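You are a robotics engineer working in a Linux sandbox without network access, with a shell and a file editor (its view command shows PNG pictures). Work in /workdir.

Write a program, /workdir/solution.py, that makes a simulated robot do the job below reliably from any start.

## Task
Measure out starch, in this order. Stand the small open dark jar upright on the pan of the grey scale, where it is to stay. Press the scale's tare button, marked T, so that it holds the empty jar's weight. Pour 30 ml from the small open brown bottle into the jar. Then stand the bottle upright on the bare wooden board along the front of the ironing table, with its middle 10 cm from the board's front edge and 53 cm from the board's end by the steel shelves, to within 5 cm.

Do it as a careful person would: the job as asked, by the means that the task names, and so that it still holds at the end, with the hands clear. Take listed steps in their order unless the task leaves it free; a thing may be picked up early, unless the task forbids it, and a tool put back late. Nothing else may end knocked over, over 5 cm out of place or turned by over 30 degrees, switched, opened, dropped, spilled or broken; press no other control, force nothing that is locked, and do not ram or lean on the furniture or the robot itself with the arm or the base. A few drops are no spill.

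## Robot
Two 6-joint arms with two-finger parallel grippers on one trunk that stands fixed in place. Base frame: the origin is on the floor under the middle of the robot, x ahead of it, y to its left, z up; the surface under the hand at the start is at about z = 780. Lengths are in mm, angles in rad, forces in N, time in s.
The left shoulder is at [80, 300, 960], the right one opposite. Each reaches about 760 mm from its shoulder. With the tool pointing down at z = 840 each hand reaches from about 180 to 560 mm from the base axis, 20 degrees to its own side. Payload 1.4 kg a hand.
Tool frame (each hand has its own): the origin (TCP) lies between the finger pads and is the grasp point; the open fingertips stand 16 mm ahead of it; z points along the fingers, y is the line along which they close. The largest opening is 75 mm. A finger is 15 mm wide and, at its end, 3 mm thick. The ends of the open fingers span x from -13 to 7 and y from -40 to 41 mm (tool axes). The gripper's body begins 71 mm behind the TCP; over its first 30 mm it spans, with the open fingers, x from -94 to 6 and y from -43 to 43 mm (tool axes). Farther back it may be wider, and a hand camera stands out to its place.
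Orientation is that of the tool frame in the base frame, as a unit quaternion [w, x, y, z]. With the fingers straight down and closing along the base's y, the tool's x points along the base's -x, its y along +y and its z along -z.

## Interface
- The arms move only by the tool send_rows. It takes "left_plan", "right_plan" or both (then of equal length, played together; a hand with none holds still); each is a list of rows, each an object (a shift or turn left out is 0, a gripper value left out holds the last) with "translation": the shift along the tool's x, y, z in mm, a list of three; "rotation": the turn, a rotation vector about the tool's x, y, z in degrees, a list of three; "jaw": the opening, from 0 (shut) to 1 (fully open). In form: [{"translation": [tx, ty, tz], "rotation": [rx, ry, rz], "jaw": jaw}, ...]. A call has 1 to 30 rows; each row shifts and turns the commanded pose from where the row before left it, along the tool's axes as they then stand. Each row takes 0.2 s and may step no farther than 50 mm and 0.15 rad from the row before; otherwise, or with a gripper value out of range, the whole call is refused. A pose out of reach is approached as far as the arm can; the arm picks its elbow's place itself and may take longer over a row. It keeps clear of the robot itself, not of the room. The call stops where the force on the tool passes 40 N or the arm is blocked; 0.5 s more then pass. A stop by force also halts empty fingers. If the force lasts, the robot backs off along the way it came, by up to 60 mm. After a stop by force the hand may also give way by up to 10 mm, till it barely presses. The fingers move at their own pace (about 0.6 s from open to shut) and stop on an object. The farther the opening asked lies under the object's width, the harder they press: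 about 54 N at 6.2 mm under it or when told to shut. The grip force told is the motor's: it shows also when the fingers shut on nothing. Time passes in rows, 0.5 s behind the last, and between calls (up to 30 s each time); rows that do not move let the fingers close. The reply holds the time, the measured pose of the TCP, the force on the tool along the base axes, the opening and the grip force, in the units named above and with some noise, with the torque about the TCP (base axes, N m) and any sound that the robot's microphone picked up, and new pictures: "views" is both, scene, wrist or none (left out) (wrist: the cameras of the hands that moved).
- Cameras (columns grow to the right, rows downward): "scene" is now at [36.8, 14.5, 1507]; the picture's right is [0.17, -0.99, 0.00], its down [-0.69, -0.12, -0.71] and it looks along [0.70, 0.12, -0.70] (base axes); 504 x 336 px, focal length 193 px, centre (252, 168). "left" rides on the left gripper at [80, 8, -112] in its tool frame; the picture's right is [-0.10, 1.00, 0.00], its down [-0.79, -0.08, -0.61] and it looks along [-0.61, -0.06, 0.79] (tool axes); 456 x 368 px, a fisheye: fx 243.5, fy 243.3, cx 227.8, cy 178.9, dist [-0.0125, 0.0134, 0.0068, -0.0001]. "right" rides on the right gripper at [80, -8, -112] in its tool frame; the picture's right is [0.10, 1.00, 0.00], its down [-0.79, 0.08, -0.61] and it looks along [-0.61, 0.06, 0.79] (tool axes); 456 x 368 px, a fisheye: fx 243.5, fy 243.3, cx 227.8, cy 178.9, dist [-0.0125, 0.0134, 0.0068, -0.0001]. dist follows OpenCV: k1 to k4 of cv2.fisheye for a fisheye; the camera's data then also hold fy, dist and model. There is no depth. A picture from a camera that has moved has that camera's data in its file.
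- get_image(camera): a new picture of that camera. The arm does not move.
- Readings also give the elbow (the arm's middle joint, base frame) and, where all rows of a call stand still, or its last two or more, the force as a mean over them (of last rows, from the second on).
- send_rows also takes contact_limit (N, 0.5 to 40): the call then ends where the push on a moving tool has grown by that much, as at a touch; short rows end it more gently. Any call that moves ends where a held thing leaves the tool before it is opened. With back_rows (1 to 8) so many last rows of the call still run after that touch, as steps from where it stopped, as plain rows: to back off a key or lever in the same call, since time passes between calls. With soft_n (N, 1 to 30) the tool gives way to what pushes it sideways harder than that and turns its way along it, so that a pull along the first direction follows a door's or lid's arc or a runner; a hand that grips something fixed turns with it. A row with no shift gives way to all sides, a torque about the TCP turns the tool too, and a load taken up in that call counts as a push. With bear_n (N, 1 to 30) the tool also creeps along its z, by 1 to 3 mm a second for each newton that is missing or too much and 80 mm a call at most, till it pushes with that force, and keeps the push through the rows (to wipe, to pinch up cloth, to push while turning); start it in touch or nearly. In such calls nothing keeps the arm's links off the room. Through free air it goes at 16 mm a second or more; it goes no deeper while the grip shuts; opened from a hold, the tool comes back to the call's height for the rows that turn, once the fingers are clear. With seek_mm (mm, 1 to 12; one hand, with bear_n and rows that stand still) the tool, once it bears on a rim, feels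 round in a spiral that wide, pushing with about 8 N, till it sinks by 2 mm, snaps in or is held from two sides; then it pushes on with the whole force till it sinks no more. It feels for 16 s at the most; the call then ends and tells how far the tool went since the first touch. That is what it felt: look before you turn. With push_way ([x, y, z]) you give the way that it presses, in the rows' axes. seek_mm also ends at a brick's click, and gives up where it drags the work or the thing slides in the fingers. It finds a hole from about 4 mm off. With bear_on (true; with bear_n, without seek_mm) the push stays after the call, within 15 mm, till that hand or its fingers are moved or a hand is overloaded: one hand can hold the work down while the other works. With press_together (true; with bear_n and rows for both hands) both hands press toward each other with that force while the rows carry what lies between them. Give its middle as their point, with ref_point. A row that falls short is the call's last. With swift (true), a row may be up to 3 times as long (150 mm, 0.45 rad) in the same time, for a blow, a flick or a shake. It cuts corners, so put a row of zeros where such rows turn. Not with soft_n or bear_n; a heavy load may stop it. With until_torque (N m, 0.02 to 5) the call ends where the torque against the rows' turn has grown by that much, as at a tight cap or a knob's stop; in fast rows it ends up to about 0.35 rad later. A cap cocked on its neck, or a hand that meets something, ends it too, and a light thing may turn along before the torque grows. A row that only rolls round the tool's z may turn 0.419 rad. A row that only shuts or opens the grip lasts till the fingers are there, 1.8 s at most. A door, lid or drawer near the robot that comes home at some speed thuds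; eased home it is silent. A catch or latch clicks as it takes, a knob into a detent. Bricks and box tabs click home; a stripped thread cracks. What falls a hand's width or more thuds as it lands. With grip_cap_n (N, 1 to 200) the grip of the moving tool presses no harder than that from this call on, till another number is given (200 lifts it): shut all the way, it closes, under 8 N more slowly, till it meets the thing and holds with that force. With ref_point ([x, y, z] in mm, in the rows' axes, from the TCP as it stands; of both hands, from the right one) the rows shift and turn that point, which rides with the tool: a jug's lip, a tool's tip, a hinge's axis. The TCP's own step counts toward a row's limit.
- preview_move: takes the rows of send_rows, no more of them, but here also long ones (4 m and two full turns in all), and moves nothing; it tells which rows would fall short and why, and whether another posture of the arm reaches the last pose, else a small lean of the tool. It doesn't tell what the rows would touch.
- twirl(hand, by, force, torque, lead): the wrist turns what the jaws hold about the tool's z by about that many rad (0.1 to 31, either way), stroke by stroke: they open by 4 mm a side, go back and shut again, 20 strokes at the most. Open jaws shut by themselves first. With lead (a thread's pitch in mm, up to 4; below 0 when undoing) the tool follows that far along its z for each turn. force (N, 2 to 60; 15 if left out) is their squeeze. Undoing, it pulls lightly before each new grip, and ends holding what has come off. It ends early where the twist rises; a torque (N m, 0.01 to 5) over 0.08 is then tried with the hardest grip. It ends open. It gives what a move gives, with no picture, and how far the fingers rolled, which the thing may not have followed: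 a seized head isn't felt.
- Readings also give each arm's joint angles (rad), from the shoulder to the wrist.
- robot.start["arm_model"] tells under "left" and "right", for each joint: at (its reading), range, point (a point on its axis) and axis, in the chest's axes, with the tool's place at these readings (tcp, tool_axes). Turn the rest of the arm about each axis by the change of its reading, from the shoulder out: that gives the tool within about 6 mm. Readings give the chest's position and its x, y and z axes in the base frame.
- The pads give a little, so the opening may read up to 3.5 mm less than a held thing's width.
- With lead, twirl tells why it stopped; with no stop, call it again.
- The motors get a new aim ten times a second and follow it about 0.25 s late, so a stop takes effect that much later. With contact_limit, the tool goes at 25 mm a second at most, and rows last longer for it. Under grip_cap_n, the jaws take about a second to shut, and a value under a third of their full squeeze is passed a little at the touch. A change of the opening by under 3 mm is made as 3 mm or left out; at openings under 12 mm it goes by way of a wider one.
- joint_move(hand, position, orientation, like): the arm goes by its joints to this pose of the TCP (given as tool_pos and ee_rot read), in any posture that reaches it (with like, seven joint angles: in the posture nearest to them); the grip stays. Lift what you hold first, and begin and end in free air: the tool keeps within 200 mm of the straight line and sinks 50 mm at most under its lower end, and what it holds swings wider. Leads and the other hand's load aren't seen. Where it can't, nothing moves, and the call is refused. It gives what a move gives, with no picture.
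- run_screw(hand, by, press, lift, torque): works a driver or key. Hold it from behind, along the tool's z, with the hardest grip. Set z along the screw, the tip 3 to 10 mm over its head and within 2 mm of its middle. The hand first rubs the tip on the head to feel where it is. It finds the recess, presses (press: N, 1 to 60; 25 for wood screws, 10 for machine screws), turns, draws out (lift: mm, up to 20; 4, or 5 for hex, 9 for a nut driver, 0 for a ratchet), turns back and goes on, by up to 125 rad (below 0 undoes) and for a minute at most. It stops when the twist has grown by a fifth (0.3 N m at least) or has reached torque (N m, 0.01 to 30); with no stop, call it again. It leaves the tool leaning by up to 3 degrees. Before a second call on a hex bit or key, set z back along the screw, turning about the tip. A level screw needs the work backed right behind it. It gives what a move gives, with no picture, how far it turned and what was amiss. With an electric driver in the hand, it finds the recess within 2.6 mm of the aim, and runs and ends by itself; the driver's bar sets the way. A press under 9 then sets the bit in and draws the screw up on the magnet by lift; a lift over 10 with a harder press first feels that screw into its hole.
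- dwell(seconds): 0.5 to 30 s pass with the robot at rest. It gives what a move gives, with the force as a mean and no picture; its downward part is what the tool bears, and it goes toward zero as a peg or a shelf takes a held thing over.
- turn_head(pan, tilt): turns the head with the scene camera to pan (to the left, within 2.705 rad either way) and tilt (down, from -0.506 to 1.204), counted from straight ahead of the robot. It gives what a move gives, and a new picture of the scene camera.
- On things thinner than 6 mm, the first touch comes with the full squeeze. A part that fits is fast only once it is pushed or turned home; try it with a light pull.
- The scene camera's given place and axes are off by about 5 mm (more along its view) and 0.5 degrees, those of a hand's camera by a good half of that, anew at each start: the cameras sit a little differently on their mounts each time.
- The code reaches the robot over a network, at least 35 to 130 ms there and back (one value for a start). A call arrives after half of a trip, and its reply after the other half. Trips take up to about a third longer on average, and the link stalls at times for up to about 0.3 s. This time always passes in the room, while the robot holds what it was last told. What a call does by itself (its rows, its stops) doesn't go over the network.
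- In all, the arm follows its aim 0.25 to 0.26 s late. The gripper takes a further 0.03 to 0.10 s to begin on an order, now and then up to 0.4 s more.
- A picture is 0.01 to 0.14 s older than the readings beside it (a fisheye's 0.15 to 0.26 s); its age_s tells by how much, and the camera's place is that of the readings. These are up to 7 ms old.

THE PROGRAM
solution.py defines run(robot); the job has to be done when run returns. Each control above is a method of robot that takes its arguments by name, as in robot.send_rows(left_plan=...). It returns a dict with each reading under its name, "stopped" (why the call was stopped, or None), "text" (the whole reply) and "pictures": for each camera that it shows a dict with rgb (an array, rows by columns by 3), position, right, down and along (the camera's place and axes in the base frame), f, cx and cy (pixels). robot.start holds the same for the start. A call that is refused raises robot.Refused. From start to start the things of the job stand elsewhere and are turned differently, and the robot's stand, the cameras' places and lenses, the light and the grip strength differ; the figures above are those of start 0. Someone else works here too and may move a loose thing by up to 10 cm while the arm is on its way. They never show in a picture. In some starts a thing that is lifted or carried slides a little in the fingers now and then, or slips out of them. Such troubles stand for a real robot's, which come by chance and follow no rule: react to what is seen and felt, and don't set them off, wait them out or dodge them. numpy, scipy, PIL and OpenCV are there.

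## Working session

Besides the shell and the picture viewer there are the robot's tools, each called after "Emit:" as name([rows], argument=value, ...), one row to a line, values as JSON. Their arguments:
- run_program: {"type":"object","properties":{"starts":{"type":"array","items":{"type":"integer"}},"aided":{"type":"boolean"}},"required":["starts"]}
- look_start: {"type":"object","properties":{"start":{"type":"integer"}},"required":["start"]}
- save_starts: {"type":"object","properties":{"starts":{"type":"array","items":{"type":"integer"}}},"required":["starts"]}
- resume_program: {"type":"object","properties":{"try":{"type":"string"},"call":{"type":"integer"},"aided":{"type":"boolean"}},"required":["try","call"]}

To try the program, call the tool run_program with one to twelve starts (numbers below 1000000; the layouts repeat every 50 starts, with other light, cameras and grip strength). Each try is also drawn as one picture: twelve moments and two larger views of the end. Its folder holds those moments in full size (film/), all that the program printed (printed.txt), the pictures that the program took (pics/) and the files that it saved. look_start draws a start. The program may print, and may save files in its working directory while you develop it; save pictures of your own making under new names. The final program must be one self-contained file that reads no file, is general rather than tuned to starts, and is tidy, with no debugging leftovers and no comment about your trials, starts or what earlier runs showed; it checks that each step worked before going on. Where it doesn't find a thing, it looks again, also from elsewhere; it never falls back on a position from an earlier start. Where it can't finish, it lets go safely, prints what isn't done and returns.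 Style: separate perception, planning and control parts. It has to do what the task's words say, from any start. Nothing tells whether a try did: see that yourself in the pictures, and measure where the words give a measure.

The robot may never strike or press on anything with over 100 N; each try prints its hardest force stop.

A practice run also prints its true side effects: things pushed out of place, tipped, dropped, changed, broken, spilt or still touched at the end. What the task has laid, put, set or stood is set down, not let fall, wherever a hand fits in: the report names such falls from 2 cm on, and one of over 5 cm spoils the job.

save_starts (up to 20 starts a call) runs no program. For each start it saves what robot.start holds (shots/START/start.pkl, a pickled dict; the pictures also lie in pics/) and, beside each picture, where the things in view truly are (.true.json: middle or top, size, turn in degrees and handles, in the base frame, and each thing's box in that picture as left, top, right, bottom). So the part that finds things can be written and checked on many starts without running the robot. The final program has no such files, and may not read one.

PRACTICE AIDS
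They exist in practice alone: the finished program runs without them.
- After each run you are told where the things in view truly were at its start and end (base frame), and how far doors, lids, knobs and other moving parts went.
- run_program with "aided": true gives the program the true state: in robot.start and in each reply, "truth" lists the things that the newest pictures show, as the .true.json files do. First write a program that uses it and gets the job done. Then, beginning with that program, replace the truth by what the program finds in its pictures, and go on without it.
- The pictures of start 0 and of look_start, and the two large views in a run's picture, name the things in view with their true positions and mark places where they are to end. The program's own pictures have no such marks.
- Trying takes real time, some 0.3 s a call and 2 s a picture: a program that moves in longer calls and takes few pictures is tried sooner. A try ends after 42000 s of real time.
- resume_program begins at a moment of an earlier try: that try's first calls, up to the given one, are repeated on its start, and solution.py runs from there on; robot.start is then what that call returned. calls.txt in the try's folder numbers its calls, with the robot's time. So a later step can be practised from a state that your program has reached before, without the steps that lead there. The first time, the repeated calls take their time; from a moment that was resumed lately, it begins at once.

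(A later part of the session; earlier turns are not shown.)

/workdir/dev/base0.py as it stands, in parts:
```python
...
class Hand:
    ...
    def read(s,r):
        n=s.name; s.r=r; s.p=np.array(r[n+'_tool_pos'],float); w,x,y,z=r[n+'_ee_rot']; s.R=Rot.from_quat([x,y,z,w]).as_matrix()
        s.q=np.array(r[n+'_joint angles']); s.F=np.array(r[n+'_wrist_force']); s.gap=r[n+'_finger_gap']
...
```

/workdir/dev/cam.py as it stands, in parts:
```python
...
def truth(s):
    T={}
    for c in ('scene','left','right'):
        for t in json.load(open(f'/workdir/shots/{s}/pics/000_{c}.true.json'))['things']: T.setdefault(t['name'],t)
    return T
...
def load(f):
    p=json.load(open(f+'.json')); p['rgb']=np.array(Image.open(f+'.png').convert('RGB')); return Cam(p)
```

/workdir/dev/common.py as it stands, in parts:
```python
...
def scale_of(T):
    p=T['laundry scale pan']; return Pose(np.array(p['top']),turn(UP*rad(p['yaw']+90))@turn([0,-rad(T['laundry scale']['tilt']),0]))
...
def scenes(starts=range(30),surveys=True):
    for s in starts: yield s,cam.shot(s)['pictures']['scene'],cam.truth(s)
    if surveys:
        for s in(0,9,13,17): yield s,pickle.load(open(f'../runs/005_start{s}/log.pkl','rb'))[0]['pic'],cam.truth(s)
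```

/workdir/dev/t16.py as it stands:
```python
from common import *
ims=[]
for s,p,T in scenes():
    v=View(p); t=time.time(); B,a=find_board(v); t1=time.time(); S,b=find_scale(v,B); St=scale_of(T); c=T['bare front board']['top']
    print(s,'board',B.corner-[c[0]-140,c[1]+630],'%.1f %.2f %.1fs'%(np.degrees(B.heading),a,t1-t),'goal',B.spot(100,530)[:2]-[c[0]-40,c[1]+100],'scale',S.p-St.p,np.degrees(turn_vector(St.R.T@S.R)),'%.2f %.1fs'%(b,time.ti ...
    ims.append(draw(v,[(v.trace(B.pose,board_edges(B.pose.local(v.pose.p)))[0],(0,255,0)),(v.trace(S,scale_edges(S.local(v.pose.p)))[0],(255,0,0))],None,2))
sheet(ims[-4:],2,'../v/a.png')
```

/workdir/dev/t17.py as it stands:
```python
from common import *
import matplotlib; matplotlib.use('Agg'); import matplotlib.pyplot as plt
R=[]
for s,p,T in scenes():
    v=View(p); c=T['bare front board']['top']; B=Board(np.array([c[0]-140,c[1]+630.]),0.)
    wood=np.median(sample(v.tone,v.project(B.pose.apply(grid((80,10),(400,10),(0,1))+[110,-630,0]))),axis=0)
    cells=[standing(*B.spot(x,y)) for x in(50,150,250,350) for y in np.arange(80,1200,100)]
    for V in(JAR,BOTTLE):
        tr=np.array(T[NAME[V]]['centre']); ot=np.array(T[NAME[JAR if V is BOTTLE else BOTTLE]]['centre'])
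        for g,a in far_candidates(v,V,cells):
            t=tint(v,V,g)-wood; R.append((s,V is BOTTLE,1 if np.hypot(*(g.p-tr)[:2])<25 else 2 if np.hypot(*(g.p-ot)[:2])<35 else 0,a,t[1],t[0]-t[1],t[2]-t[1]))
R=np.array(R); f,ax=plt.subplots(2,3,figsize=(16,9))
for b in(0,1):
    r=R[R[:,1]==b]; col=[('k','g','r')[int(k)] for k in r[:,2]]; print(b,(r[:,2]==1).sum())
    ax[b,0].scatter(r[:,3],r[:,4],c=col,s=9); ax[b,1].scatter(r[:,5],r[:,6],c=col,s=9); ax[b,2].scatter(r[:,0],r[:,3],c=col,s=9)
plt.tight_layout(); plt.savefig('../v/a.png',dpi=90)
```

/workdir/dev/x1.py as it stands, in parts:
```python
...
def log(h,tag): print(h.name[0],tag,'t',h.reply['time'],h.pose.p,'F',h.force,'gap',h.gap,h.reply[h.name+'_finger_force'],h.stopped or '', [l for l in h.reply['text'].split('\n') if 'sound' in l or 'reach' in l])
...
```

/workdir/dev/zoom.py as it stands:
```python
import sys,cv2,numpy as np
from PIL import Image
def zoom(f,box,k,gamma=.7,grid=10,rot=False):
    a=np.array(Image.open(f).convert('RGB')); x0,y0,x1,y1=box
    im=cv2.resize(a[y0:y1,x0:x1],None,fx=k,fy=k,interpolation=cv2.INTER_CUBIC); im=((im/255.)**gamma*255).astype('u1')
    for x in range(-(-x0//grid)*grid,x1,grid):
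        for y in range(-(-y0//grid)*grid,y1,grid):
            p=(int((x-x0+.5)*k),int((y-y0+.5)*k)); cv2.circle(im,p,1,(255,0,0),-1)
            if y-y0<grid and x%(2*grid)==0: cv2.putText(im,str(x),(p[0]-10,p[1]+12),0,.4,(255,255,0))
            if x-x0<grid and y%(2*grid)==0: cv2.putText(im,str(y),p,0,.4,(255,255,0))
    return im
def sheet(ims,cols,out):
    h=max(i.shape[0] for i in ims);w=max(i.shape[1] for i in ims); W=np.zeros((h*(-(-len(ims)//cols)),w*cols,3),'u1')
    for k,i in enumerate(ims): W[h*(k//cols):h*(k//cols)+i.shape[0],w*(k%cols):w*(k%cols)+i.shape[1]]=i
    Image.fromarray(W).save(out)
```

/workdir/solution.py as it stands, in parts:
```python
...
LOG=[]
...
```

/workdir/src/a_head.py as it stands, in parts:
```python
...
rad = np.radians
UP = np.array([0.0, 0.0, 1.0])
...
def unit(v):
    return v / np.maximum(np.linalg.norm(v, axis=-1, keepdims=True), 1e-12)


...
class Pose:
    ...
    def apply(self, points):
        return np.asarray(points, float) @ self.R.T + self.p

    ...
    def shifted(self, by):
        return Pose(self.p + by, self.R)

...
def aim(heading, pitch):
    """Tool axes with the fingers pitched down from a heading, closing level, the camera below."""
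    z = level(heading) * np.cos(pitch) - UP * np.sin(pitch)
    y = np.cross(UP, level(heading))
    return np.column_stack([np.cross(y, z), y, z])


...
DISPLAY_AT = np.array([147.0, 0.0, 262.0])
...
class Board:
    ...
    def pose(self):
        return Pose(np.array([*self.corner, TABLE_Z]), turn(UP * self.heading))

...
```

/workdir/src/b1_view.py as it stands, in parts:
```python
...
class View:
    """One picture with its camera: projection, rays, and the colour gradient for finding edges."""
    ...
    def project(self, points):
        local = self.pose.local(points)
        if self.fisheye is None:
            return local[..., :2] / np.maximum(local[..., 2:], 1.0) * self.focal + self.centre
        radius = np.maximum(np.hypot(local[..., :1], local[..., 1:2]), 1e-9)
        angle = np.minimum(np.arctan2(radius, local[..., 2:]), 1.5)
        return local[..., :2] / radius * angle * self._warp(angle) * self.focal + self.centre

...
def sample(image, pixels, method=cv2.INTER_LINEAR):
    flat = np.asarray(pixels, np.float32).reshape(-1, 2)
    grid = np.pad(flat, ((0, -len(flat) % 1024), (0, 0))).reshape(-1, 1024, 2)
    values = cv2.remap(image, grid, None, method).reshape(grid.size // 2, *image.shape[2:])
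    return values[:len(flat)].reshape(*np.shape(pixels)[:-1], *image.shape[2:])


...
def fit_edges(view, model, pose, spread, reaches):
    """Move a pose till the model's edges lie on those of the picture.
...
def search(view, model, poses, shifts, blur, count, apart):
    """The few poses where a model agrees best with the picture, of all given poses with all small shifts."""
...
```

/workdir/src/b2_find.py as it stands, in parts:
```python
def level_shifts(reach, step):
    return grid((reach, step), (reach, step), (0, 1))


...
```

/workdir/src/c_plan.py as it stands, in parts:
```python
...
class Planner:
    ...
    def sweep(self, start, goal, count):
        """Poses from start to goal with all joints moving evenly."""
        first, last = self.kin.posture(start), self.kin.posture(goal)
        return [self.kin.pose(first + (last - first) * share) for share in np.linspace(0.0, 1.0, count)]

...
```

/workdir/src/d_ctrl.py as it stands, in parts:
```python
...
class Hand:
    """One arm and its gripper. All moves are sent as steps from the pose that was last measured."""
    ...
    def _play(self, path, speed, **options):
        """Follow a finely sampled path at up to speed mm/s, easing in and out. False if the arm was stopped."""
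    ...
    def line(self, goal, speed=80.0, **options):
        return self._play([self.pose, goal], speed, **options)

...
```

View /workdir/v/a.png

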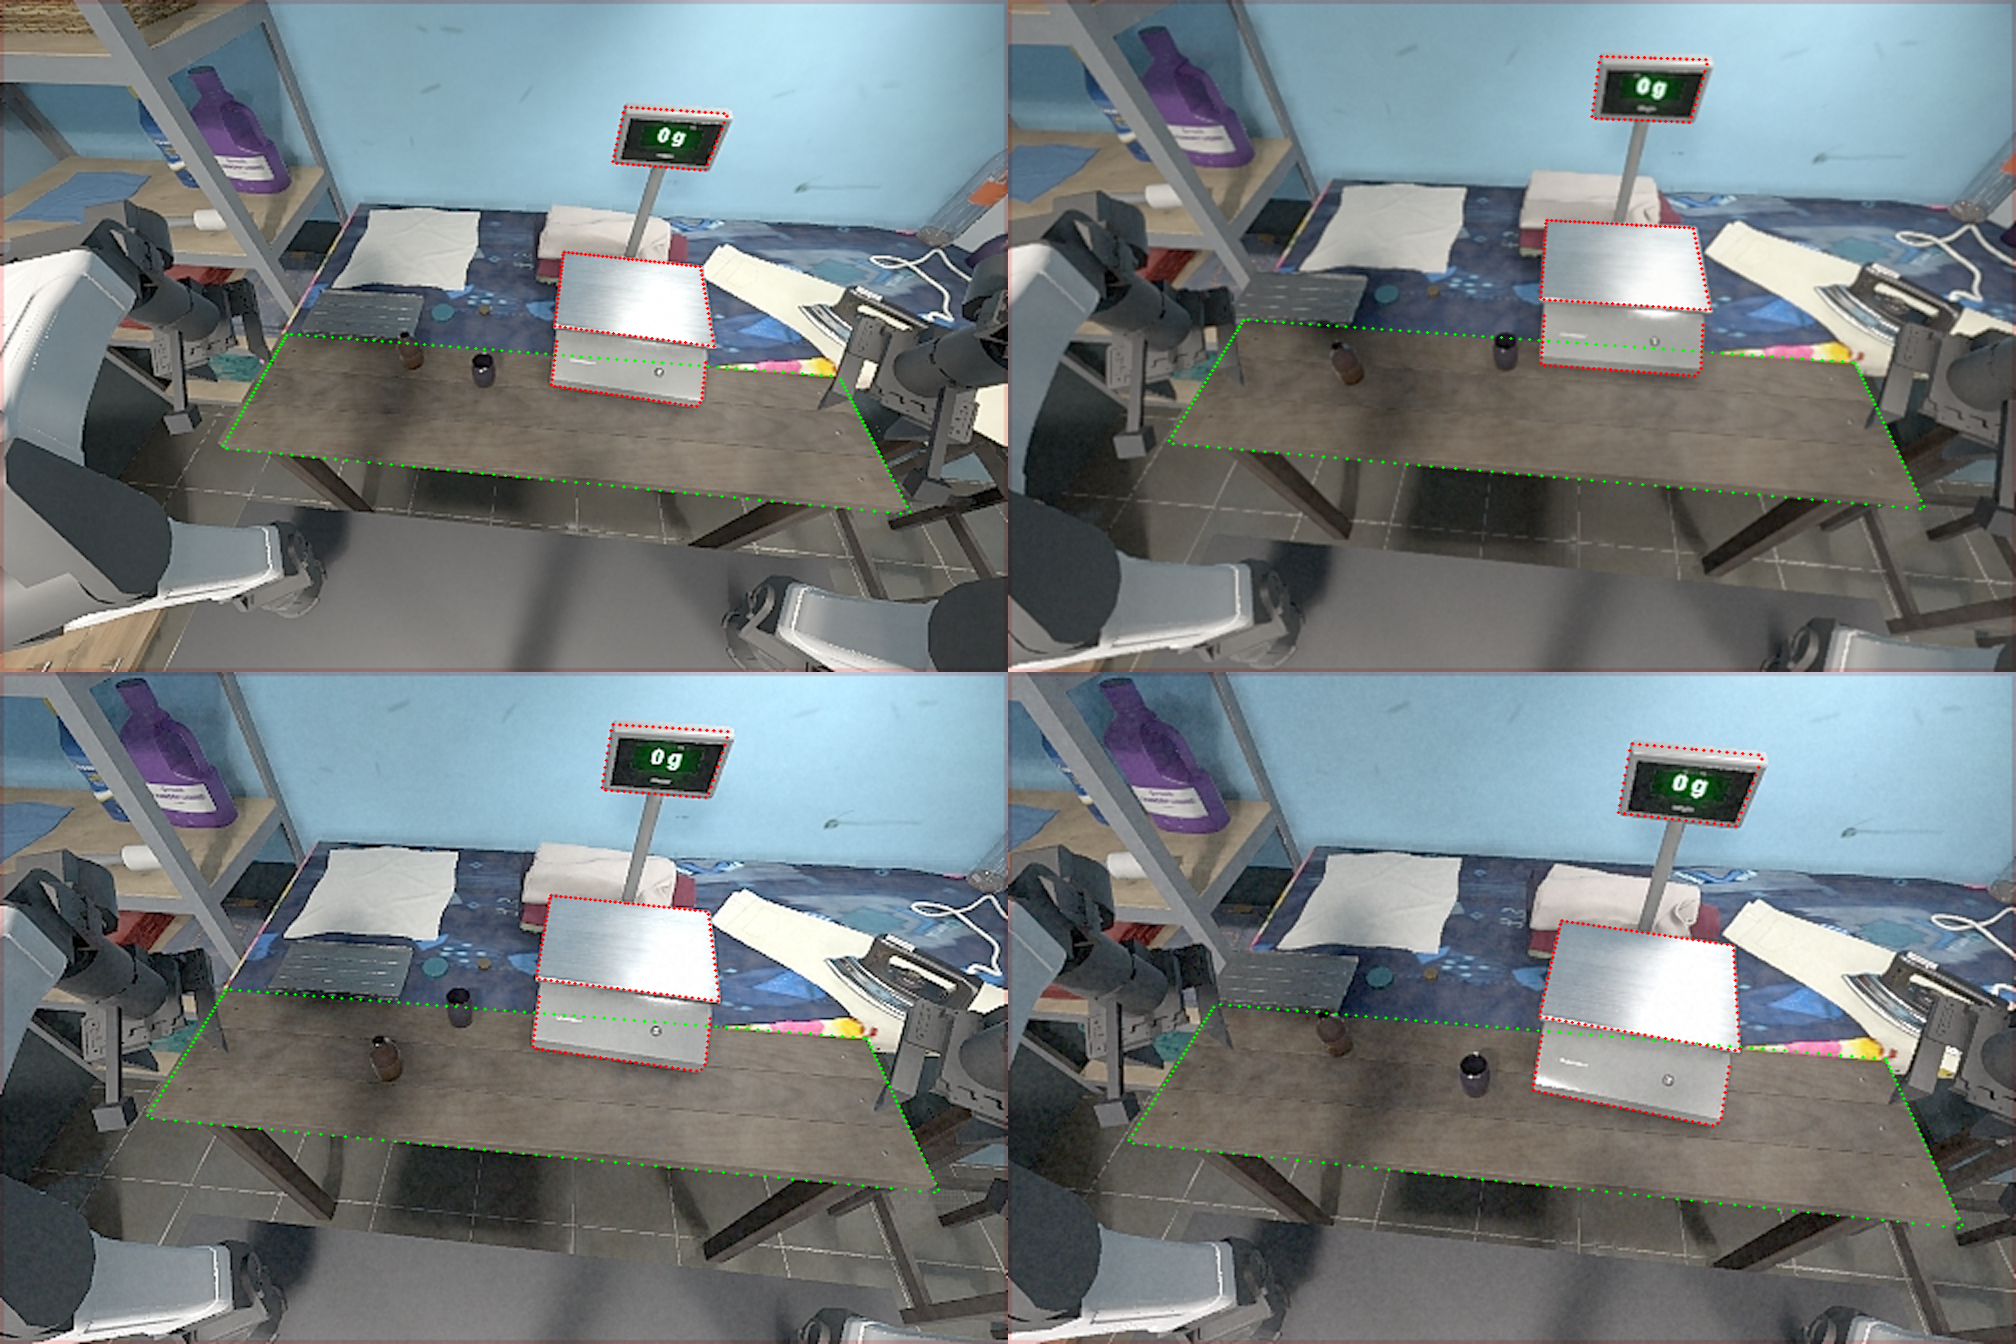

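```bash
cd /workdir; cat > dev/x3.py <<'E'

import pickle
def run(robot):
    L,R=Hand(robot,'left'),Hand(robot,'right'); LOG=[]
    park={L:Pose(np.array([280,440,1030.]),aim(rad(35),rad(70))),R:Pose(np.array([280,-440,1030.]),aim(rad(-35),rad(70)))}
    for h in (L,R):
        h.line(h.pose.shifted(UP*80)); h._play(h.plan.sweep(h.pose,park[h],40),160)
    for pan,tilt in ((0.1,0.9),(0.55,0.75),(-0.45,0.6)):
        LOG.append(robot.turn_head(pan=pan,tilt=tilt)['pictures']['scene'])
    pickle.dump(LOG,open('surveys.pkl','wb'))
E
cat src/a_head.py src/c_plan.py src/d_ctrl.py dev/x3.py > solution.py
```

```text
(no output)
```

Emit:
run_program(starts=[51,52,53,54,56,58,60,62,72,73,75,78])

```text
start 51: the program ran to its end; ended at 14 s after 7 calls; force stops 0; side effects: none; picture: runs/008_start51/film.png
truly, at the start (base frame, mm): small dark jar middle [433.0, 31.0, 814.0], turned 6.0 degrees; laundry scale pan top [641.0, -156.0, 892.0], turned -95.0 degrees; laundry scale tare button middle [475.0, -201.0, 845.0], slid to -0.0 (shut 0.0, open 2.0); brown starch bottle middle [305.0, 196.0, 829.0], turned -133.0 degrees; bare front board top [410.0, 20.0, 780.0], turned -90.0 degrees; iron rest middle [610.0, 319.0, 793.0], turned -90.0 degrees; laundry scale middle [617.0, -153.0, 996.0], turned -95.0 degrees; small jar's cap middle [640.0, 129.0, 787.0], turned -90.0 degrees; starch bottle's cap middle [660.0, 29.0, 787.0], turned -90.0 degrees
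truly, at the end (base frame, mm): small dark jar middle [433.0, 31.0, 814.0], turned 6.0 degrees; laundry scale pan top [641.0, -156.0, 892.0], turned -95.0 degrees; laundry scale tare button middle [475.0, -201.0, 845.0], slid to -0.0 (shut 0.0, open 2.0); brown starch bottle middle [305.0, 196.0, 829.0], turned -133.0 degrees; bare front board top [410.0, 20.0, 780.0], turned -90.0 degrees; iron rest middle [610.0, 319.0, 793.0], turned -90.0 degrees
truly, parts that move: laundry scale tare button slides from 0 (shut) to 2 (open) mm: -0 at the start, -0 to -0 on the way, -0 at the end

start 52: the program ran to its end; ended at 14 s after 7 calls; force stops 0; side effects: none; picture: runs/008_start52/film.png
truly, at the start (base frame, mm): small dark jar middle [409.0, -5.0, 814.0], turned 73.0 degrees; laundry scale pan top [641.0, -156.0, 893.0], turned -95.0 degrees; laundry scale tare button middle [475.0, -202.0, 845.0], slid to -0.0 (shut 0.0, open 2.0); brown starch bottle middle [465.0, 348.0, 829.0], turned -100.0 degrees; bare front board top [410.0, 20.0, 780.0], turned -90.0 degrees; iron rest middle [610.0, 419.0, 793.0], turned -90.0 degrees; small jar's cap middle [640.0, 229.0, 787.0], turned -90.0 degrees; laundry scale middle [617.0, -153.0, 997.0], turned -95.0 degrees; starch bottle's cap middle [660.0, 129.0, 787.0], turned -90.0 degrees
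truly, at the end (base frame, mm): small dark jar middle [409.0, -5.0, 814.0], turned 73.0 degrees; laundry scale pan top [641.0, -156.0, 893.0], turned -95.0 degrees; laundry scale tare button middle [475.0, -202.0, 845.0], slid to -0.0 (shut 0.0, open 2.0); brown starch bottle middle [465.0, 348.0, 829.0], turned -100.0 degrees; bare front board top [410.0, 20.0, 780.0], turned -90.0 degrees; iron rest middle [610.0, 419.0, 793.0], turned -90.0 degrees
truly, parts that move: laundry scale tare button slides from 0 (shut) to 2 (open) mm: -0 at the start, -0 to -0 on the way, -0 at the end

start 53: the program ran to its end; ended at 14 s after 7 calls; force stops 0; side effects: none; picture: runs/008_start53/film.png
truly, at the start (base frame, mm): small dark jar middle [402.0, 119.0, 814.0], turned -92.0 degrees; laundry scale pan top [673.0, -199.0, 896.0], turned -91.0 degrees; laundry scale tare button middle [511.0, -257.0, 845.0], slid to -0.0 (shut 0.0, open 2.0); brown starch bottle middle [485.0, 160.0, 829.0], turned -100.0 degrees; bare front board top [410.0, -30.0, 780.0], turned -90.0 degrees; iron rest middle [610.0, 301.0, 793.0], turned -90.0 degrees; laundry scale middle [646.0, -198.0, 1000.0], turned -91.0 degrees; small jar's cap middle [640.0, 111.0, 787.0], turned -90.0 degrees; starch bottle's cap middle [660.0, 11.0, 787.0], turned -90.0 degrees
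truly, at the end (base frame, mm): small dark jar middle [402.0, 119.0, 814.0], turned -92.0 degrees; laundry scale pan top [673.0, -199.0, 896.0], turned -91.0 degrees; laundry scale tare button middle [511.0, -257.0, 845.0], slid to -0.0 (shut 0.0, open 2.0); brown starch bottle middle [485.0, 160.0, 829.0], turned -100.0 degrees; bare front board top [410.0, -30.0, 780.0], turned -90.0 degrees; iron rest middle [610.0, 301.0, 793.0], turned -90.0 degrees
truly, parts that move: laundry scale tare button slides from 0 (shut) to 2 (open) mm: -0 at the start, -0 to -0 on the way, -0 at the end

start 54: the program ran to its end; ended at 14 s after 7 calls; force stops 0; side effects: none; picture: runs/008_start54/film.png
truly, at the start (base frame, mm): small dark jar middle [444.0, 71.0, 814.0], turned -119.0 degrees; laundry scale pan top [691.0, -206.0, 893.0], turned -95.0 degrees; laundry scale tare button middle [525.0, -252.0, 845.0], slid to -0.0 (shut 0.0, open 2.0); brown starch bottle middle [412.0, 273.0, 829.0], turned -175.0 degrees; bare front board top [460.0, -30.0, 780.0], turned -90.0 degrees; laundry scale middle [667.0, -203.0, 997.0], turned -95.0 degrees; iron rest middle [660.0, 406.0, 793.0], turned -90.0 degrees; small jar's cap middle [690.0, 216.0, 787.0], turned -90.0 degrees
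truly, at the end (base frame, mm): small dark jar middle [444.0, 71.0, 814.0], turned -119.0 degrees; laundry scale pan top [691.0, -206.0, 893.0], turned -95.0 degrees; laundry scale tare button middle [525.0, -252.0, 845.0], slid to -0.0 (shut 0.0, open 2.0); brown starch bottle middle [412.0, 273.0, 829.0], turned -175.0 degrees; bare front board top [460.0, -30.0, 780.0], turned -90.0 degrees
truly, parts that move: laundry scale tare button slides from 0 (shut) to 2 (open) mm: -0 at the start, -0 to -0 on the way, -0 at the end

start 56: the program ran to its end; ended at 14 s after 7 calls; force stops 0; side effects: none; picture: runs/008_start56/film.png
truly, at the start (base frame, mm): small dark jar middle [522.0, 77.0, 814.0], turned 162.0 degrees; laundry scale pan top [641.0, -156.0, 893.0], turned -95.0 degrees; brown starch bottle middle [493.0, 256.0, 829.0], turned 155.0 degrees; bare front board top [410.0, 20.0, 780.0], turned -90.0 degrees; iron rest middle [610.0, 383.0, 793.0], turned -90.0 degrees; small jar's cap middle [640.0, 193.0, 787.0], turned -90.0 degrees; laundry scale middle [617.0, -153.0, 997.0], turned -95.0 degrees; starch bottle's cap middle [660.0, 93.0, 787.0], turned -90.0 degrees
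truly, at the end (base frame, mm): small dark jar middle [522.0, 77.0, 814.0], turned 162.0 degrees; laundry scale pan top [641.0, -156.0, 893.0], turned -95.0 degrees; laundry scale tare button middle [475.0, -202.0, 845.0], slid to -0.0 (shut 0.0, open 2.0); brown starch bottle middle [493.0, 256.0, 829.0], turned 155.0 degrees; bare front board top [410.0, 20.0, 780.0], turned -90.0 degrees; iron rest middle [610.0, 383.0, 793.0], turned -90.0 degrees
truly, parts that move: laundry scale tare button slides from 0 (shut) to 2 (open) mm: -0 at the start, -0 to -0 on the way, -0 at the end

start 58: the program ran to its end; ended at 14 s after 7 calls; force stops 0; side effects: none; picture: runs/008_start58/film.png
truly, at the start (base frame, mm): small dark jar middle [452.0, 193.0, 814.0], turned 6.0 degrees; laundry scale pan top [641.0, -106.0, 893.0], turned -95.0 degrees; laundry scale tare button middle [475.0, -152.0, 845.0], slid to -0.0 (shut 0.0, open 2.0); brown starch bottle middle [384.0, 314.0, 829.0], turned -12.0 degrees; bare front board top [410.0, 70.0, 780.0], turned -90.0 degrees; iron rest middle [610.0, 397.0, 793.0], turned -90.0 degrees; small jar's cap middle [640.0, 207.0, 787.0], turned -90.0 degrees; laundry scale middle [617.0, -103.0, 997.0], turned -95.0 degrees; starch bottle's cap middle [660.0, 107.0, 787.0], turned -90.0 degrees; iron's heat dial middle [651.0, -645.0, 838.0], turned to 0.0 degrees (shut 0.0, open 270.0); iron middle [661.0, -634.0, 840.0], turned 50.0 degrees
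truly, at the end (base frame, mm): small dark jar middle [452.0, 193.0, 814.0], turned 6.0 degrees; laundry scale pan top [641.0, -106.0, 893.0], turned -95.0 degrees; laundry scale tare button middle [475.0, -152.0, 845.0], slid to -0.0 (shut 0.0, open 2.0); brown starch bottle middle [384.0, 314.0, 829.0], turned -12.0 degrees; bare front board top [410.0, 70.0, 780.0], turned -90.0 degrees; iron rest middle [610.0, 397.0, 793.0], turned -90.0 degrees
truly, parts that move: laundry scale tare button slides from 0 (shut) to 2 (open) mm: -0 at the start, -0 to -0 on the way, -0 at the end; iron's heat dial turns from 0 (shut) to 270 (open) degrees: 0 at the start, 0 to 0 on the way, 0 at the end

start 60: the program ran to its end; ended at 14 s after 7 calls; force stops 0; side effects: none; picture: runs/008_start60/film.png
truly, at the start (base frame, mm): small dark jar middle [421.0, 88.0, 814.0], turned -179.0 degrees; laundry scale pan top [591.0, -156.0, 893.0], turned -95.0 degrees; laundry scale tare button middle [425.0, -202.0, 845.0], slid to -0.0 (shut 0.0, open 2.0); brown starch bottle middle [349.0, 316.0, 829.0], turned -22.0 degrees; bare front board top [360.0, 20.0, 780.0], turned -90.0 degrees; small jar's cap middle [590.0, 251.0, 787.0], turned -90.0 degrees; iron rest middle [560.0, 441.0, 793.0], turned -90.0 degrees; laundry scale middle [567.0, -153.0, 997.0], turned -95.0 degrees; starch bottle's cap middle [610.0, 151.0, 787.0], turned -90.0 degrees; green scarf middle [804.0, -130.0, 834.0], its own corners [[723.0, 50.0, 819.0], [696.0, -315.0, 809.0], [713.0, -302.0, 817.0], [728.0, 46.0, 825.0]], 22% lying open; iron's heat dial middle [601.0, -695.0, 838.0], turned to 0.0 degrees (shut 0.0, open 270.0); maroon wrap middle [810.0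, -131.0, 851.0], its own corners [[725.0, 50.0, 832.0], [720.0, -309.0, 832.0], [716.0, -308.0, 834.0], [733.0, 47.0, 844.0]], 23% lying open
truly, at the end (base frame, mm): small dark jar middle [421.0, 88.0, 814.0], turned -179.0 degrees; laundry scale pan top [591.0, -156.0, 893.0], turned -95.0 degrees; laundry scale tare button middle [425.0, -202.0, 845.0], slid to -0.0 (shut 0.0, open 2.0); brown starch bottle middle [349.0, 316.0, 829.0], turned -22.0 degrees; bare front board top [360.0, 20.0, 780.0], turned -90.0 degrees; iron rest middle [560.0, 441.0, 793.0], turned -90.0 degrees; small jar's cap middle [590.0, 251.0, 787.0], turned -90.0 degrees; laundry scale middle [567.0, -153.0, 997.0], turned -95.0 degrees
truly, parts that move: laundry scale tare button slides from 0 (shut) to 2 (open) mm: -0 at the start, -0 to -0 on the way, -0 at the end; iron's heat dial turns from 0 (shut) to 270 (open) degrees: 0 at the start, 0 to 0 on the way, 0 at the end

start 62: the program ran to its end; ended at 15 s after 7 calls; force stops 0; side effects: none; picture: runs/008_start62/film.png
truly, at the start (base frame, mm): small dark jar middle [400.0, 113.0, 814.0], turned -169.0 degrees; laundry scale pan top [591.0, -156.0, 893.0], turned -95.0 degrees; laundry scale tare button middle [425.0, -202.0, 845.0], slid to -0.0 (shut 0.0, open 2.0); brown starch bottle middle [395.0, 394.0, 829.0], turned -178.0 degrees; bare front board top [360.0, 20.0, 780.0], turned -90.0 degrees; iron rest middle [560.0, 315.0, 793.0], turned -90.0 degrees; laundry scale middle [567.0, -153.0, 997.0], turned -95.0 degrees; small jar's cap middle [590.0, 125.0, 787.0], turned -90.0 degrees; starch bottle's cap middle [610.0, 25.0, 787.0], turned -90.0 degrees; iron's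 heat dial middle [601.0, -695.0, 838.0], turned to 0.0 degrees (shut 0.0, open 270.0); green scarf middle [804.0, -130.0, 834.0], its own corners [[723.0, 50.0, 819.0], [696.0, -315.0, 809.0], [713.0, -302.0, 817.0], [728.0, 46.0, 825.0]], 22% lying open
truly, at the end (base frame, mm): small dark jar middle [400.0, 113.0, 814.0], turned -169.0 degrees; laundry scale pan top [591.0, -156.0, 893.0], turned -95.0 degrees; laundry scale tare button middle [425.0, -202.0, 845.0], slid to -0.0 (shut 0.0, open 2.0); brown starch bottle middle [395.0, 394.0, 829.0], turned -178.0 degrees; bare front board top [360.0, 20.0, 780.0], turned -90.0 degrees; iron rest middle [560.0, 315.0, 793.0], turned -90.0 degrees
truly, parts that move: laundry scale tare button slides from 0 (shut) to 2 (open) mm: -0 at the start, -0 to -0 on the way, -0 at the end; iron's heat dial turns from 0 (shut) to 270 (open) degrees: 0 at the start, 0 to 0 on the way, 0 at the end

start 72: the program ran to its end; ended at 14 s after 7 calls; force stops 0; side effects: none; picture: runs/008_start72/film.png
truly, at the start (base frame, mm): small dark jar middle [460.0, 132.0, 814.0], turned -54.0 degrees; laundry scale pan top [641.0, -156.0, 893.0], turned -95.0 degrees; laundry scale tare button middle [475.0, -202.0, 845.0], slid to -0.0 (shut 0.0, open 2.0); brown starch bottle middle [392.0, 380.0, 829.0], turned -164.0 degrees; bare front board top [410.0, 20.0, 780.0], turned -90.0 degrees; iron rest middle [610.0, 335.0, 793.0], turned -90.0 degrees; laundry scale middle [617.0, -153.0, 997.0], turned -95.0 degrees; small jar's cap middle [640.0, 145.0, 787.0], turned -90.0 degrees
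truly, at the end (base frame, mm): small dark jar middle [460.0, 132.0, 814.0], turned -54.0 degrees; laundry scale pan top [641.0, -156.0, 893.0], turned -95.0 degrees; laundry scale tare button middle [475.0, -202.0, 845.0], slid to -0.0 (shut 0.0, open 2.0); brown starch bottle middle [392.0, 380.0, 829.0], turned -164.0 degrees; bare front board top [410.0, 20.0, 780.0], turned -90.0 degrees; iron rest middle [610.0, 335.0, 793.0], turned -90.0 degrees
truly, parts that move: laundry scale tare button slides from 0 (shut) to 2 (open) mm: -0 at the start, -0 to -0 on the way, -0 at the end

start 73: the program ran to its end; ended at 14 s after 7 calls; force stops 0; side effects: none; picture: runs/008_start73/film.png
truly, at the start (base frame, mm): small dark jar middle [498.0, 249.0, 814.0], turned 94.0 degrees; laundry scale pan top [641.0, -156.0, 893.0], turned -95.0 degrees; laundry scale tare button middle [475.0, -202.0, 845.0], slid to -0.0 (shut 0.0, open 2.0); brown starch bottle middle [368.0, 218.0, 829.0], turned -67.0 degrees; bare front board top [410.0, 20.0, 780.0], turned -90.0 degrees; small jar's cap middle [640.0, 340.0, 787.0], turned -90.0 degrees; laundry scale middle [617.0, -153.0, 997.0], turned -95.0 degrees; starch bottle's cap middle [660.0, 240.0, 787.0], turned -90.0 degrees; iron rest middle [610.0, 530.0, 793.0], turned -90.0 degrees
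truly, at the end (base frame, mm): small dark jar middle [498.0, 249.0, 814.0], turned 94.0 degrees; laundry scale pan top [641.0, -156.0, 893.0], turned -95.0 degrees; laundry scale tare button middle [475.0, -202.0, 845.0], slid to -0.0 (shut 0.0, open 2.0); brown starch bottle middle [368.0, 218.0, 829.0], turned -67.0 degrees; bare front board top [410.0, 20.0, 780.0], turned -90.0 degrees; iron rest middle [610.0, 530.0, 793.0], turned -90.0 degrees; small jar's cap middle [640.0, 340.0, 787.0], turned -90.0 degrees
truly, parts that move: laundry scale tare button slides from 0 (shut) to 2 (open) mm: -0 at the start, -0 to -0 on the way, -0 at the end

start 75: the program ran to its end; ended at 15 s after 7 calls; force stops 0; side effects: none; picture: runs/008_start75/film.png
truly, at the start (base frame, mm): small dark jar middle [466.0, 60.0, 814.0], turned -19.0 degrees; laundry scale pan top [623.0, -149.0, 896.0], turned -91.0 degrees; laundry scale tare button middle [461.0, -206.0, 845.0], slid to -0.0 (shut 0.0, open 2.0); brown starch bottle middle [310.0, 228.0, 829.0], turned 127.0 degrees; bare front board top [360.0, 20.0, 780.0], turned -90.0 degrees; iron rest middle [560.0, 361.0, 793.0], turned -90.0 degrees; small jar's cap middle [590.0, 171.0, 787.0], turned -90.0 degrees; laundry scale middle [596.0, -148.0, 1000.0], turned -91.0 degrees; starch bottle's cap middle [610.0, 71.0, 787.0], turned -90.0 degrees; iron's heat dial middle [601.0, -695.0, 838.0], turned to 0.0 degrees (shut 0.0, open 270.0)
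truly, at the end (base frame, mm): small dark jar middle [466.0, 60.0, 814.0], turned -19.0 degrees; laundry scale pan top [623.0, -149.0, 896.0], turned -91.0 degrees; laundry scale tare button middle [461.0, -206.0, 845.0], slid to -0.0 (shut 0.0, open 2.0); brown starch bottle middle [310.0, 228.0, 829.0], turned 127.0 degrees; bare front board top [360.0, 20.0, 780.0], turned -90.0 degrees; iron rest middle [560.0, 361.0, 793.0], turned -90.0 degrees
truly, parts that move: laundry scale tare button slides from 0 (shut) to 2 (open) mm: -0 at the start, -0 to -0 on the way, -0 at the end; iron's heat dial turns from 0 (shut) to 270 (open) degrees: 0 at the start, 0 to 0 on the way, 0 at the end

start 78: the program ran to its end; ended at 15 s after 7 calls; force stops 0; side effects: none; picture: runs/008_start78/film.png
truly, at the start (base frame, mm): small dark jar middle [441.0, 113.0, 814.0], turned 131.0 degrees; laundry scale pan top [591.0, -206.0, 893.0], turned -95.0 degrees; laundry scale tare button middle [425.0, -252.0, 845.0], slid to -0.0 (shut 0.0, open 2.0); brown starch bottle middle [369.0, 296.0, 829.0], turned -77.0 degrees; bare front board top [360.0, -30.0, 780.0], turned -90.0 degrees; iron rest middle [560.0, 376.0, 793.0], turned -90.0 degrees; laundry scale middle [567.0, -203.0, 997.0], turned -95.0 degrees; small jar's cap middle [590.0, 186.0, 787.0], turned -90.0 degrees; starch bottle's cap middle [610.0, 86.0, 787.0], turned -90.0 degrees; green scarf middle [804.0, -180.0, 834.0], its own corners [[723.0, 0.0, 819.0], [696.0, -365.0, 809.0], [713.0, -352.0, 817.0], [728.0, -4.0, 825.0]], 22% lying open; maroon wrap middle [810.0, -181.0, 851.0], its own corners [[725.0, 0.0, 832.0], [720.0, -359.0, 832.0], [716.0, -358.0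, 834.0], [733.0, -3.0, 844.0]], 23% lying open; striped towel middle [819.0, -182.0, 816.0], its own corners [[733.0, 2.0, 812.0], [698.0, -351.0, 801.0], [703.0, -352.0, 805.0], [744.0, -6.0, 821.0]], 23% lying open
truly, at the end (base frame, mm): small dark jar middle [441.0, 113.0, 814.0], turned 131.0 degrees; laundry scale pan top [591.0, -206.0, 893.0], turned -95.0 degrees; laundry scale tare button middle [425.0, -252.0, 845.0], slid to -0.0 (shut 0.0, open 2.0); brown starch bottle middle [369.0, 296.0, 829.0], turned -77.0 degrees; bare front board top [360.0, -30.0, 780.0], turned -90.0 degrees; iron rest middle [560.0, 376.0, 793.0], turned -90.0 degrees; laundry scale middle [567.0, -203.0, 997.0], turned -95.0 degrees
truly, parts that move: laundry scale tare button slides from 0 (shut) to 2 (open) mm: -0 at the start, -0 to -0 on the way, -0 at the end
```

```bash
cd /workdir/dev; cat >> common.py <<'E'
def surveys(k=0):
    for f in sorted(glob.glob('../runs/008_start*/surveys.pkl')):
        s=int(f.split('start')[1].split('/')[0]); yield s,pickle.load(open(f,'rb'))[k],cam.truth(s%50)
    if k==0: yield from scenes([],True)
def scatter(x,y,cols,w=520,h=400,text=''):
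    a=np.full((h,w,3),255,'u1'); x0,x1,y0,y1=x.min(),x.max()+1e-9,y.min(),y.max()+1e-9
    for t in np.linspace(0,1,6):
        cv2.putText(a,'%.2f'%(x0+t*(x1-x0)),(int(30+t*(w-70)),h-4),0,.4,(0,0,0)); cv2.putText(a,'%.2f'%(y0+t*(y1-y0)),(0,int(h-25-t*(h-45))),0,.4,(0,0,0))
    for p,q,c in zip(x,y,cols): cv2.circle(a,(int(45+(p-x0)/(x1-x0)*(w-70)),int(h-28-(q-y0)/(y1-y0)*(h-45))),2,c,-1)
    cv2.putText(a,text,(60,12),0,.45,(0,0,255)); return a
E
sed -i 's/in scenes():/in surveys():/' t16.py; python3 t16.py; python3 - <<'E'
s=open('t17.py').read()
s=s.replace("import matplotlib; matplotlib.use('Agg'); import matplotlib.pyplot as plt\n","").replace("in scenes():","in [*surveys(0),*surveys(1)]:")
s=s[:s.index("R=np.array(R)")]+'''R=np.array(R); ims=[]
for b in(0,1):
    r=R[R[:,1]==b]; col=[((0,0,0),(0,200,0),(255,0,0))[int(k)] for k in r[:,2]]; print(b,(r[:,2]==1).sum())
    ims+=[scatter(r[:,3],r[:,4],col,text='score / G'),scatter(r[:,5],r[:,6],col,text='R-G / B-G')]
sheet(ims,2,'../v/b.png')
'''
open('t17.py','w').write(s)
E
python3 t17.py
```

```text
51 board [-17.4 -16.3] 0.2 0.56 1.3s goal [-15.9 -16. ] scale [-13.9  -2.    5.4] [-0.2 -0.7  0.9] 0.72 0.9s
52 board [-2.9 -1. ] 0.1 0.55 1.4s goal [-2.3 -0.9] scale [0.3 4.7 2.6] [-0.  -0.1  0.8] 0.73 0.9s
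53 board [-4.4  6.4] 0.2 0.56 1.3s goal [-2.4  6.8] scale [34.8 17.4  3.6] [ 0.1 -1.3  4.6] 0.72 0.9s
54 board [0.8 4.7] -0.3 0.54 1.4s goal [-2.   4.2] scale [-29.9  -2.1  -2.9] [-0.4  1.  -4.1] 0.71 0.9s
56 board [  3.7 -12.6] -0.3 0.50 1.4s goal [  1.3 -13. ] scale [ 3.9 -4.1  3.9] [-0.1 -0.6  0.8] 0.71 0.9s
58 board [ 0.2 -9.3] 0.1 0.53 1.3s goal [ 1.5 -9.1] scale [5.8 0.5 3.8] [-0.1 -0.5  1. ] 0.71 0.9s
60 board [-2.3 -3.4] 0.2 0.47 1.4s goal [-0.5 -3.1] scale [-4.8  6.2  4. ] [-0.1 -0.   0.4] 0.72 0.9s
62 board [-13.3  10.7] 1.0 0.51 1.4s goal [-4.2 12.5] scale [-5.9 13.7  0. ] [0.2 0.  0.9] 0.74 0.9s
72 board [-4.5 -6.7] 0.3 0.50 1.4s goal [-1.8 -6.2] scale [-28.7   0.6  -0.4] [-0.4  0.8 -3.1] 0.72 0.9s
73 board [1.5 0.8] 0.1 0.50 1.3s goal [2.4 0.9] scale [-23.3   2.4   1.7] [-0.3  0.5 -3.4] 0.70 0.9s
75 board [-4.   2.4] 0.7 0.50 1.4s goal [2.1 3.6] scale [30.  12.9  4.1] [ 0.2 -0.6  4.3] 0.74 0.9s
78 board [0.8 1.4] 0.8 0.53 1.4s goal [8.1 2.8] scale [-29.    0.8   1.7] [-0.3  0.4 -3.3] 0.74 0.9s
0 board [  0.2 -17.9] 0.3 0.47 1.3s goal [  2.8 -17.4] scale [ 8.5 -0.8  4.6] [-0.1 -0.1  1.1] 0.72 0.9s
9 board [-17. -11.] 0.5 0.52 1.3s goal [-12.2 -10. ] scale [-3.1  4.9  0.2] [-0.   0.4  1.6] 0.69 0.9s
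13 board [-11.3 -12.7] 0.1 0.50 1.3s goal [-10.1 -12.5] scale [-3.4 -1.2  1.5] [-0.1  0.2  1.1] 0.71 0.9s
17 board [-3.2 -2.8] -0.1 0.56 1.3s goal [-3.8 -3. ] scale [-0.7  1.6  2.6] [-0.2 -0.7  0.2] 0.74 0.9s
0 29
1 28
```

View /workdir/v/b.png

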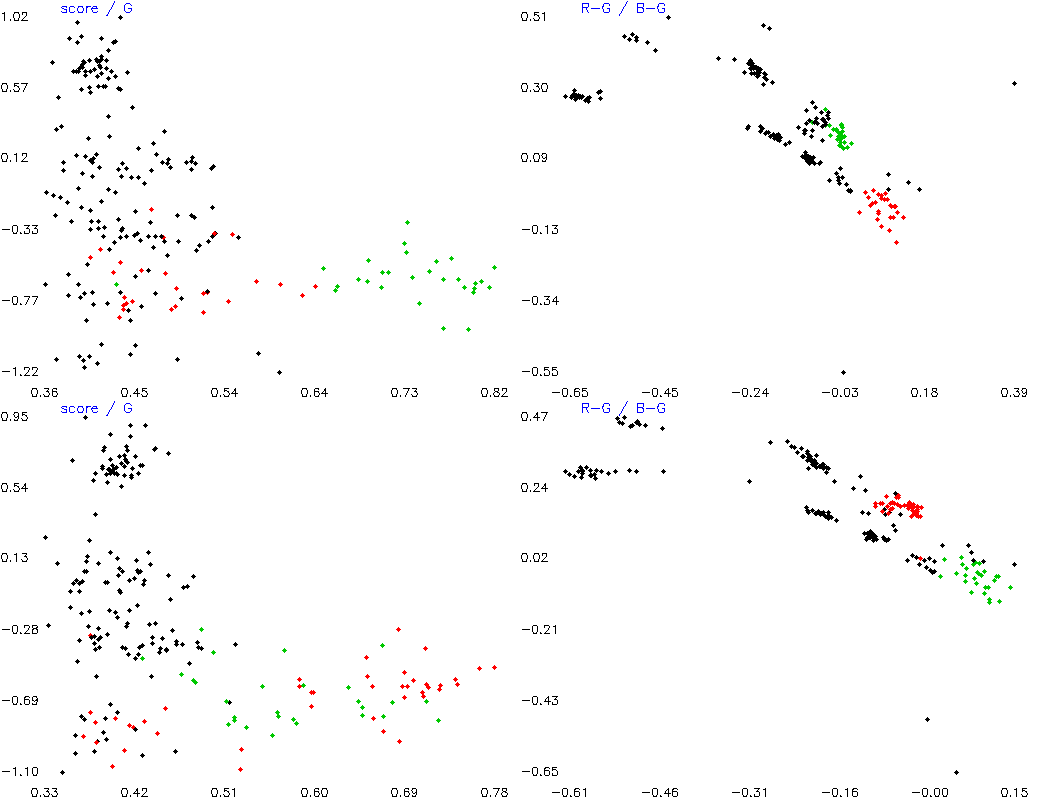

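```bash
cd /workdir/dev; find / -name "*.ttf" -o -name "*.otf" 2>/dev/null | grep -v ^/proc | head; python3 -c "import cv2,PIL,scipy,numpy;print(cv2.__version__,PIL.__version__,scipy.__version__,numpy.__version__)"; cat > t18.py <<'E'
from common import *
def face(v,S,step=.5):
    b,a=np.meshgrid(np.arange(35,-20,-step),np.arange(55,-55,-step),indexing='ij')
    return sample(v.rgb,v.project(S.apply(DISPLAY_AT+a[...,None]*np.array([0,1,0])+b[...,None]*unit(np.array([11,0,98.])))),cv2.INTER_CUBIC).clip(0,255).astype('u1')
ims=[]
for r,tags in (('005_start9',('before tare','after tare','pour88a','pour90b','end')),('005_start13',('before tare','after tare','pour88b','pour90b','end')),('006_start0',('pour84','pour88','pour90','pour92','pour94'))):
    L=pickle.load(open(f'../runs/{r}/log.pkl','rb')); St=scale_of(cam.truth(int(r.split('start')[1])))
    for e in L:
        if e['cam']=='scene' and e['tag'] in tags:
            v=View(e['pic']); g=search(v,scale_edges,[St],level_shifts(20,4),1.5,1,9)[0]; S,a=fit_edges(v,scale_edges,g,[20,20,1.5,.003,.01,.07],(4,3,2,2))
            ims.append(cv2.resize(face(v,S),None,fx=1.6,fy=1.6,interpolation=cv2.INTER_CUBIC))
sheet(ims,5,'../v/a.png')
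E
python3 t18.py
```

```text
4.12.0 12.3.0 1.16.1 2.3.5
```

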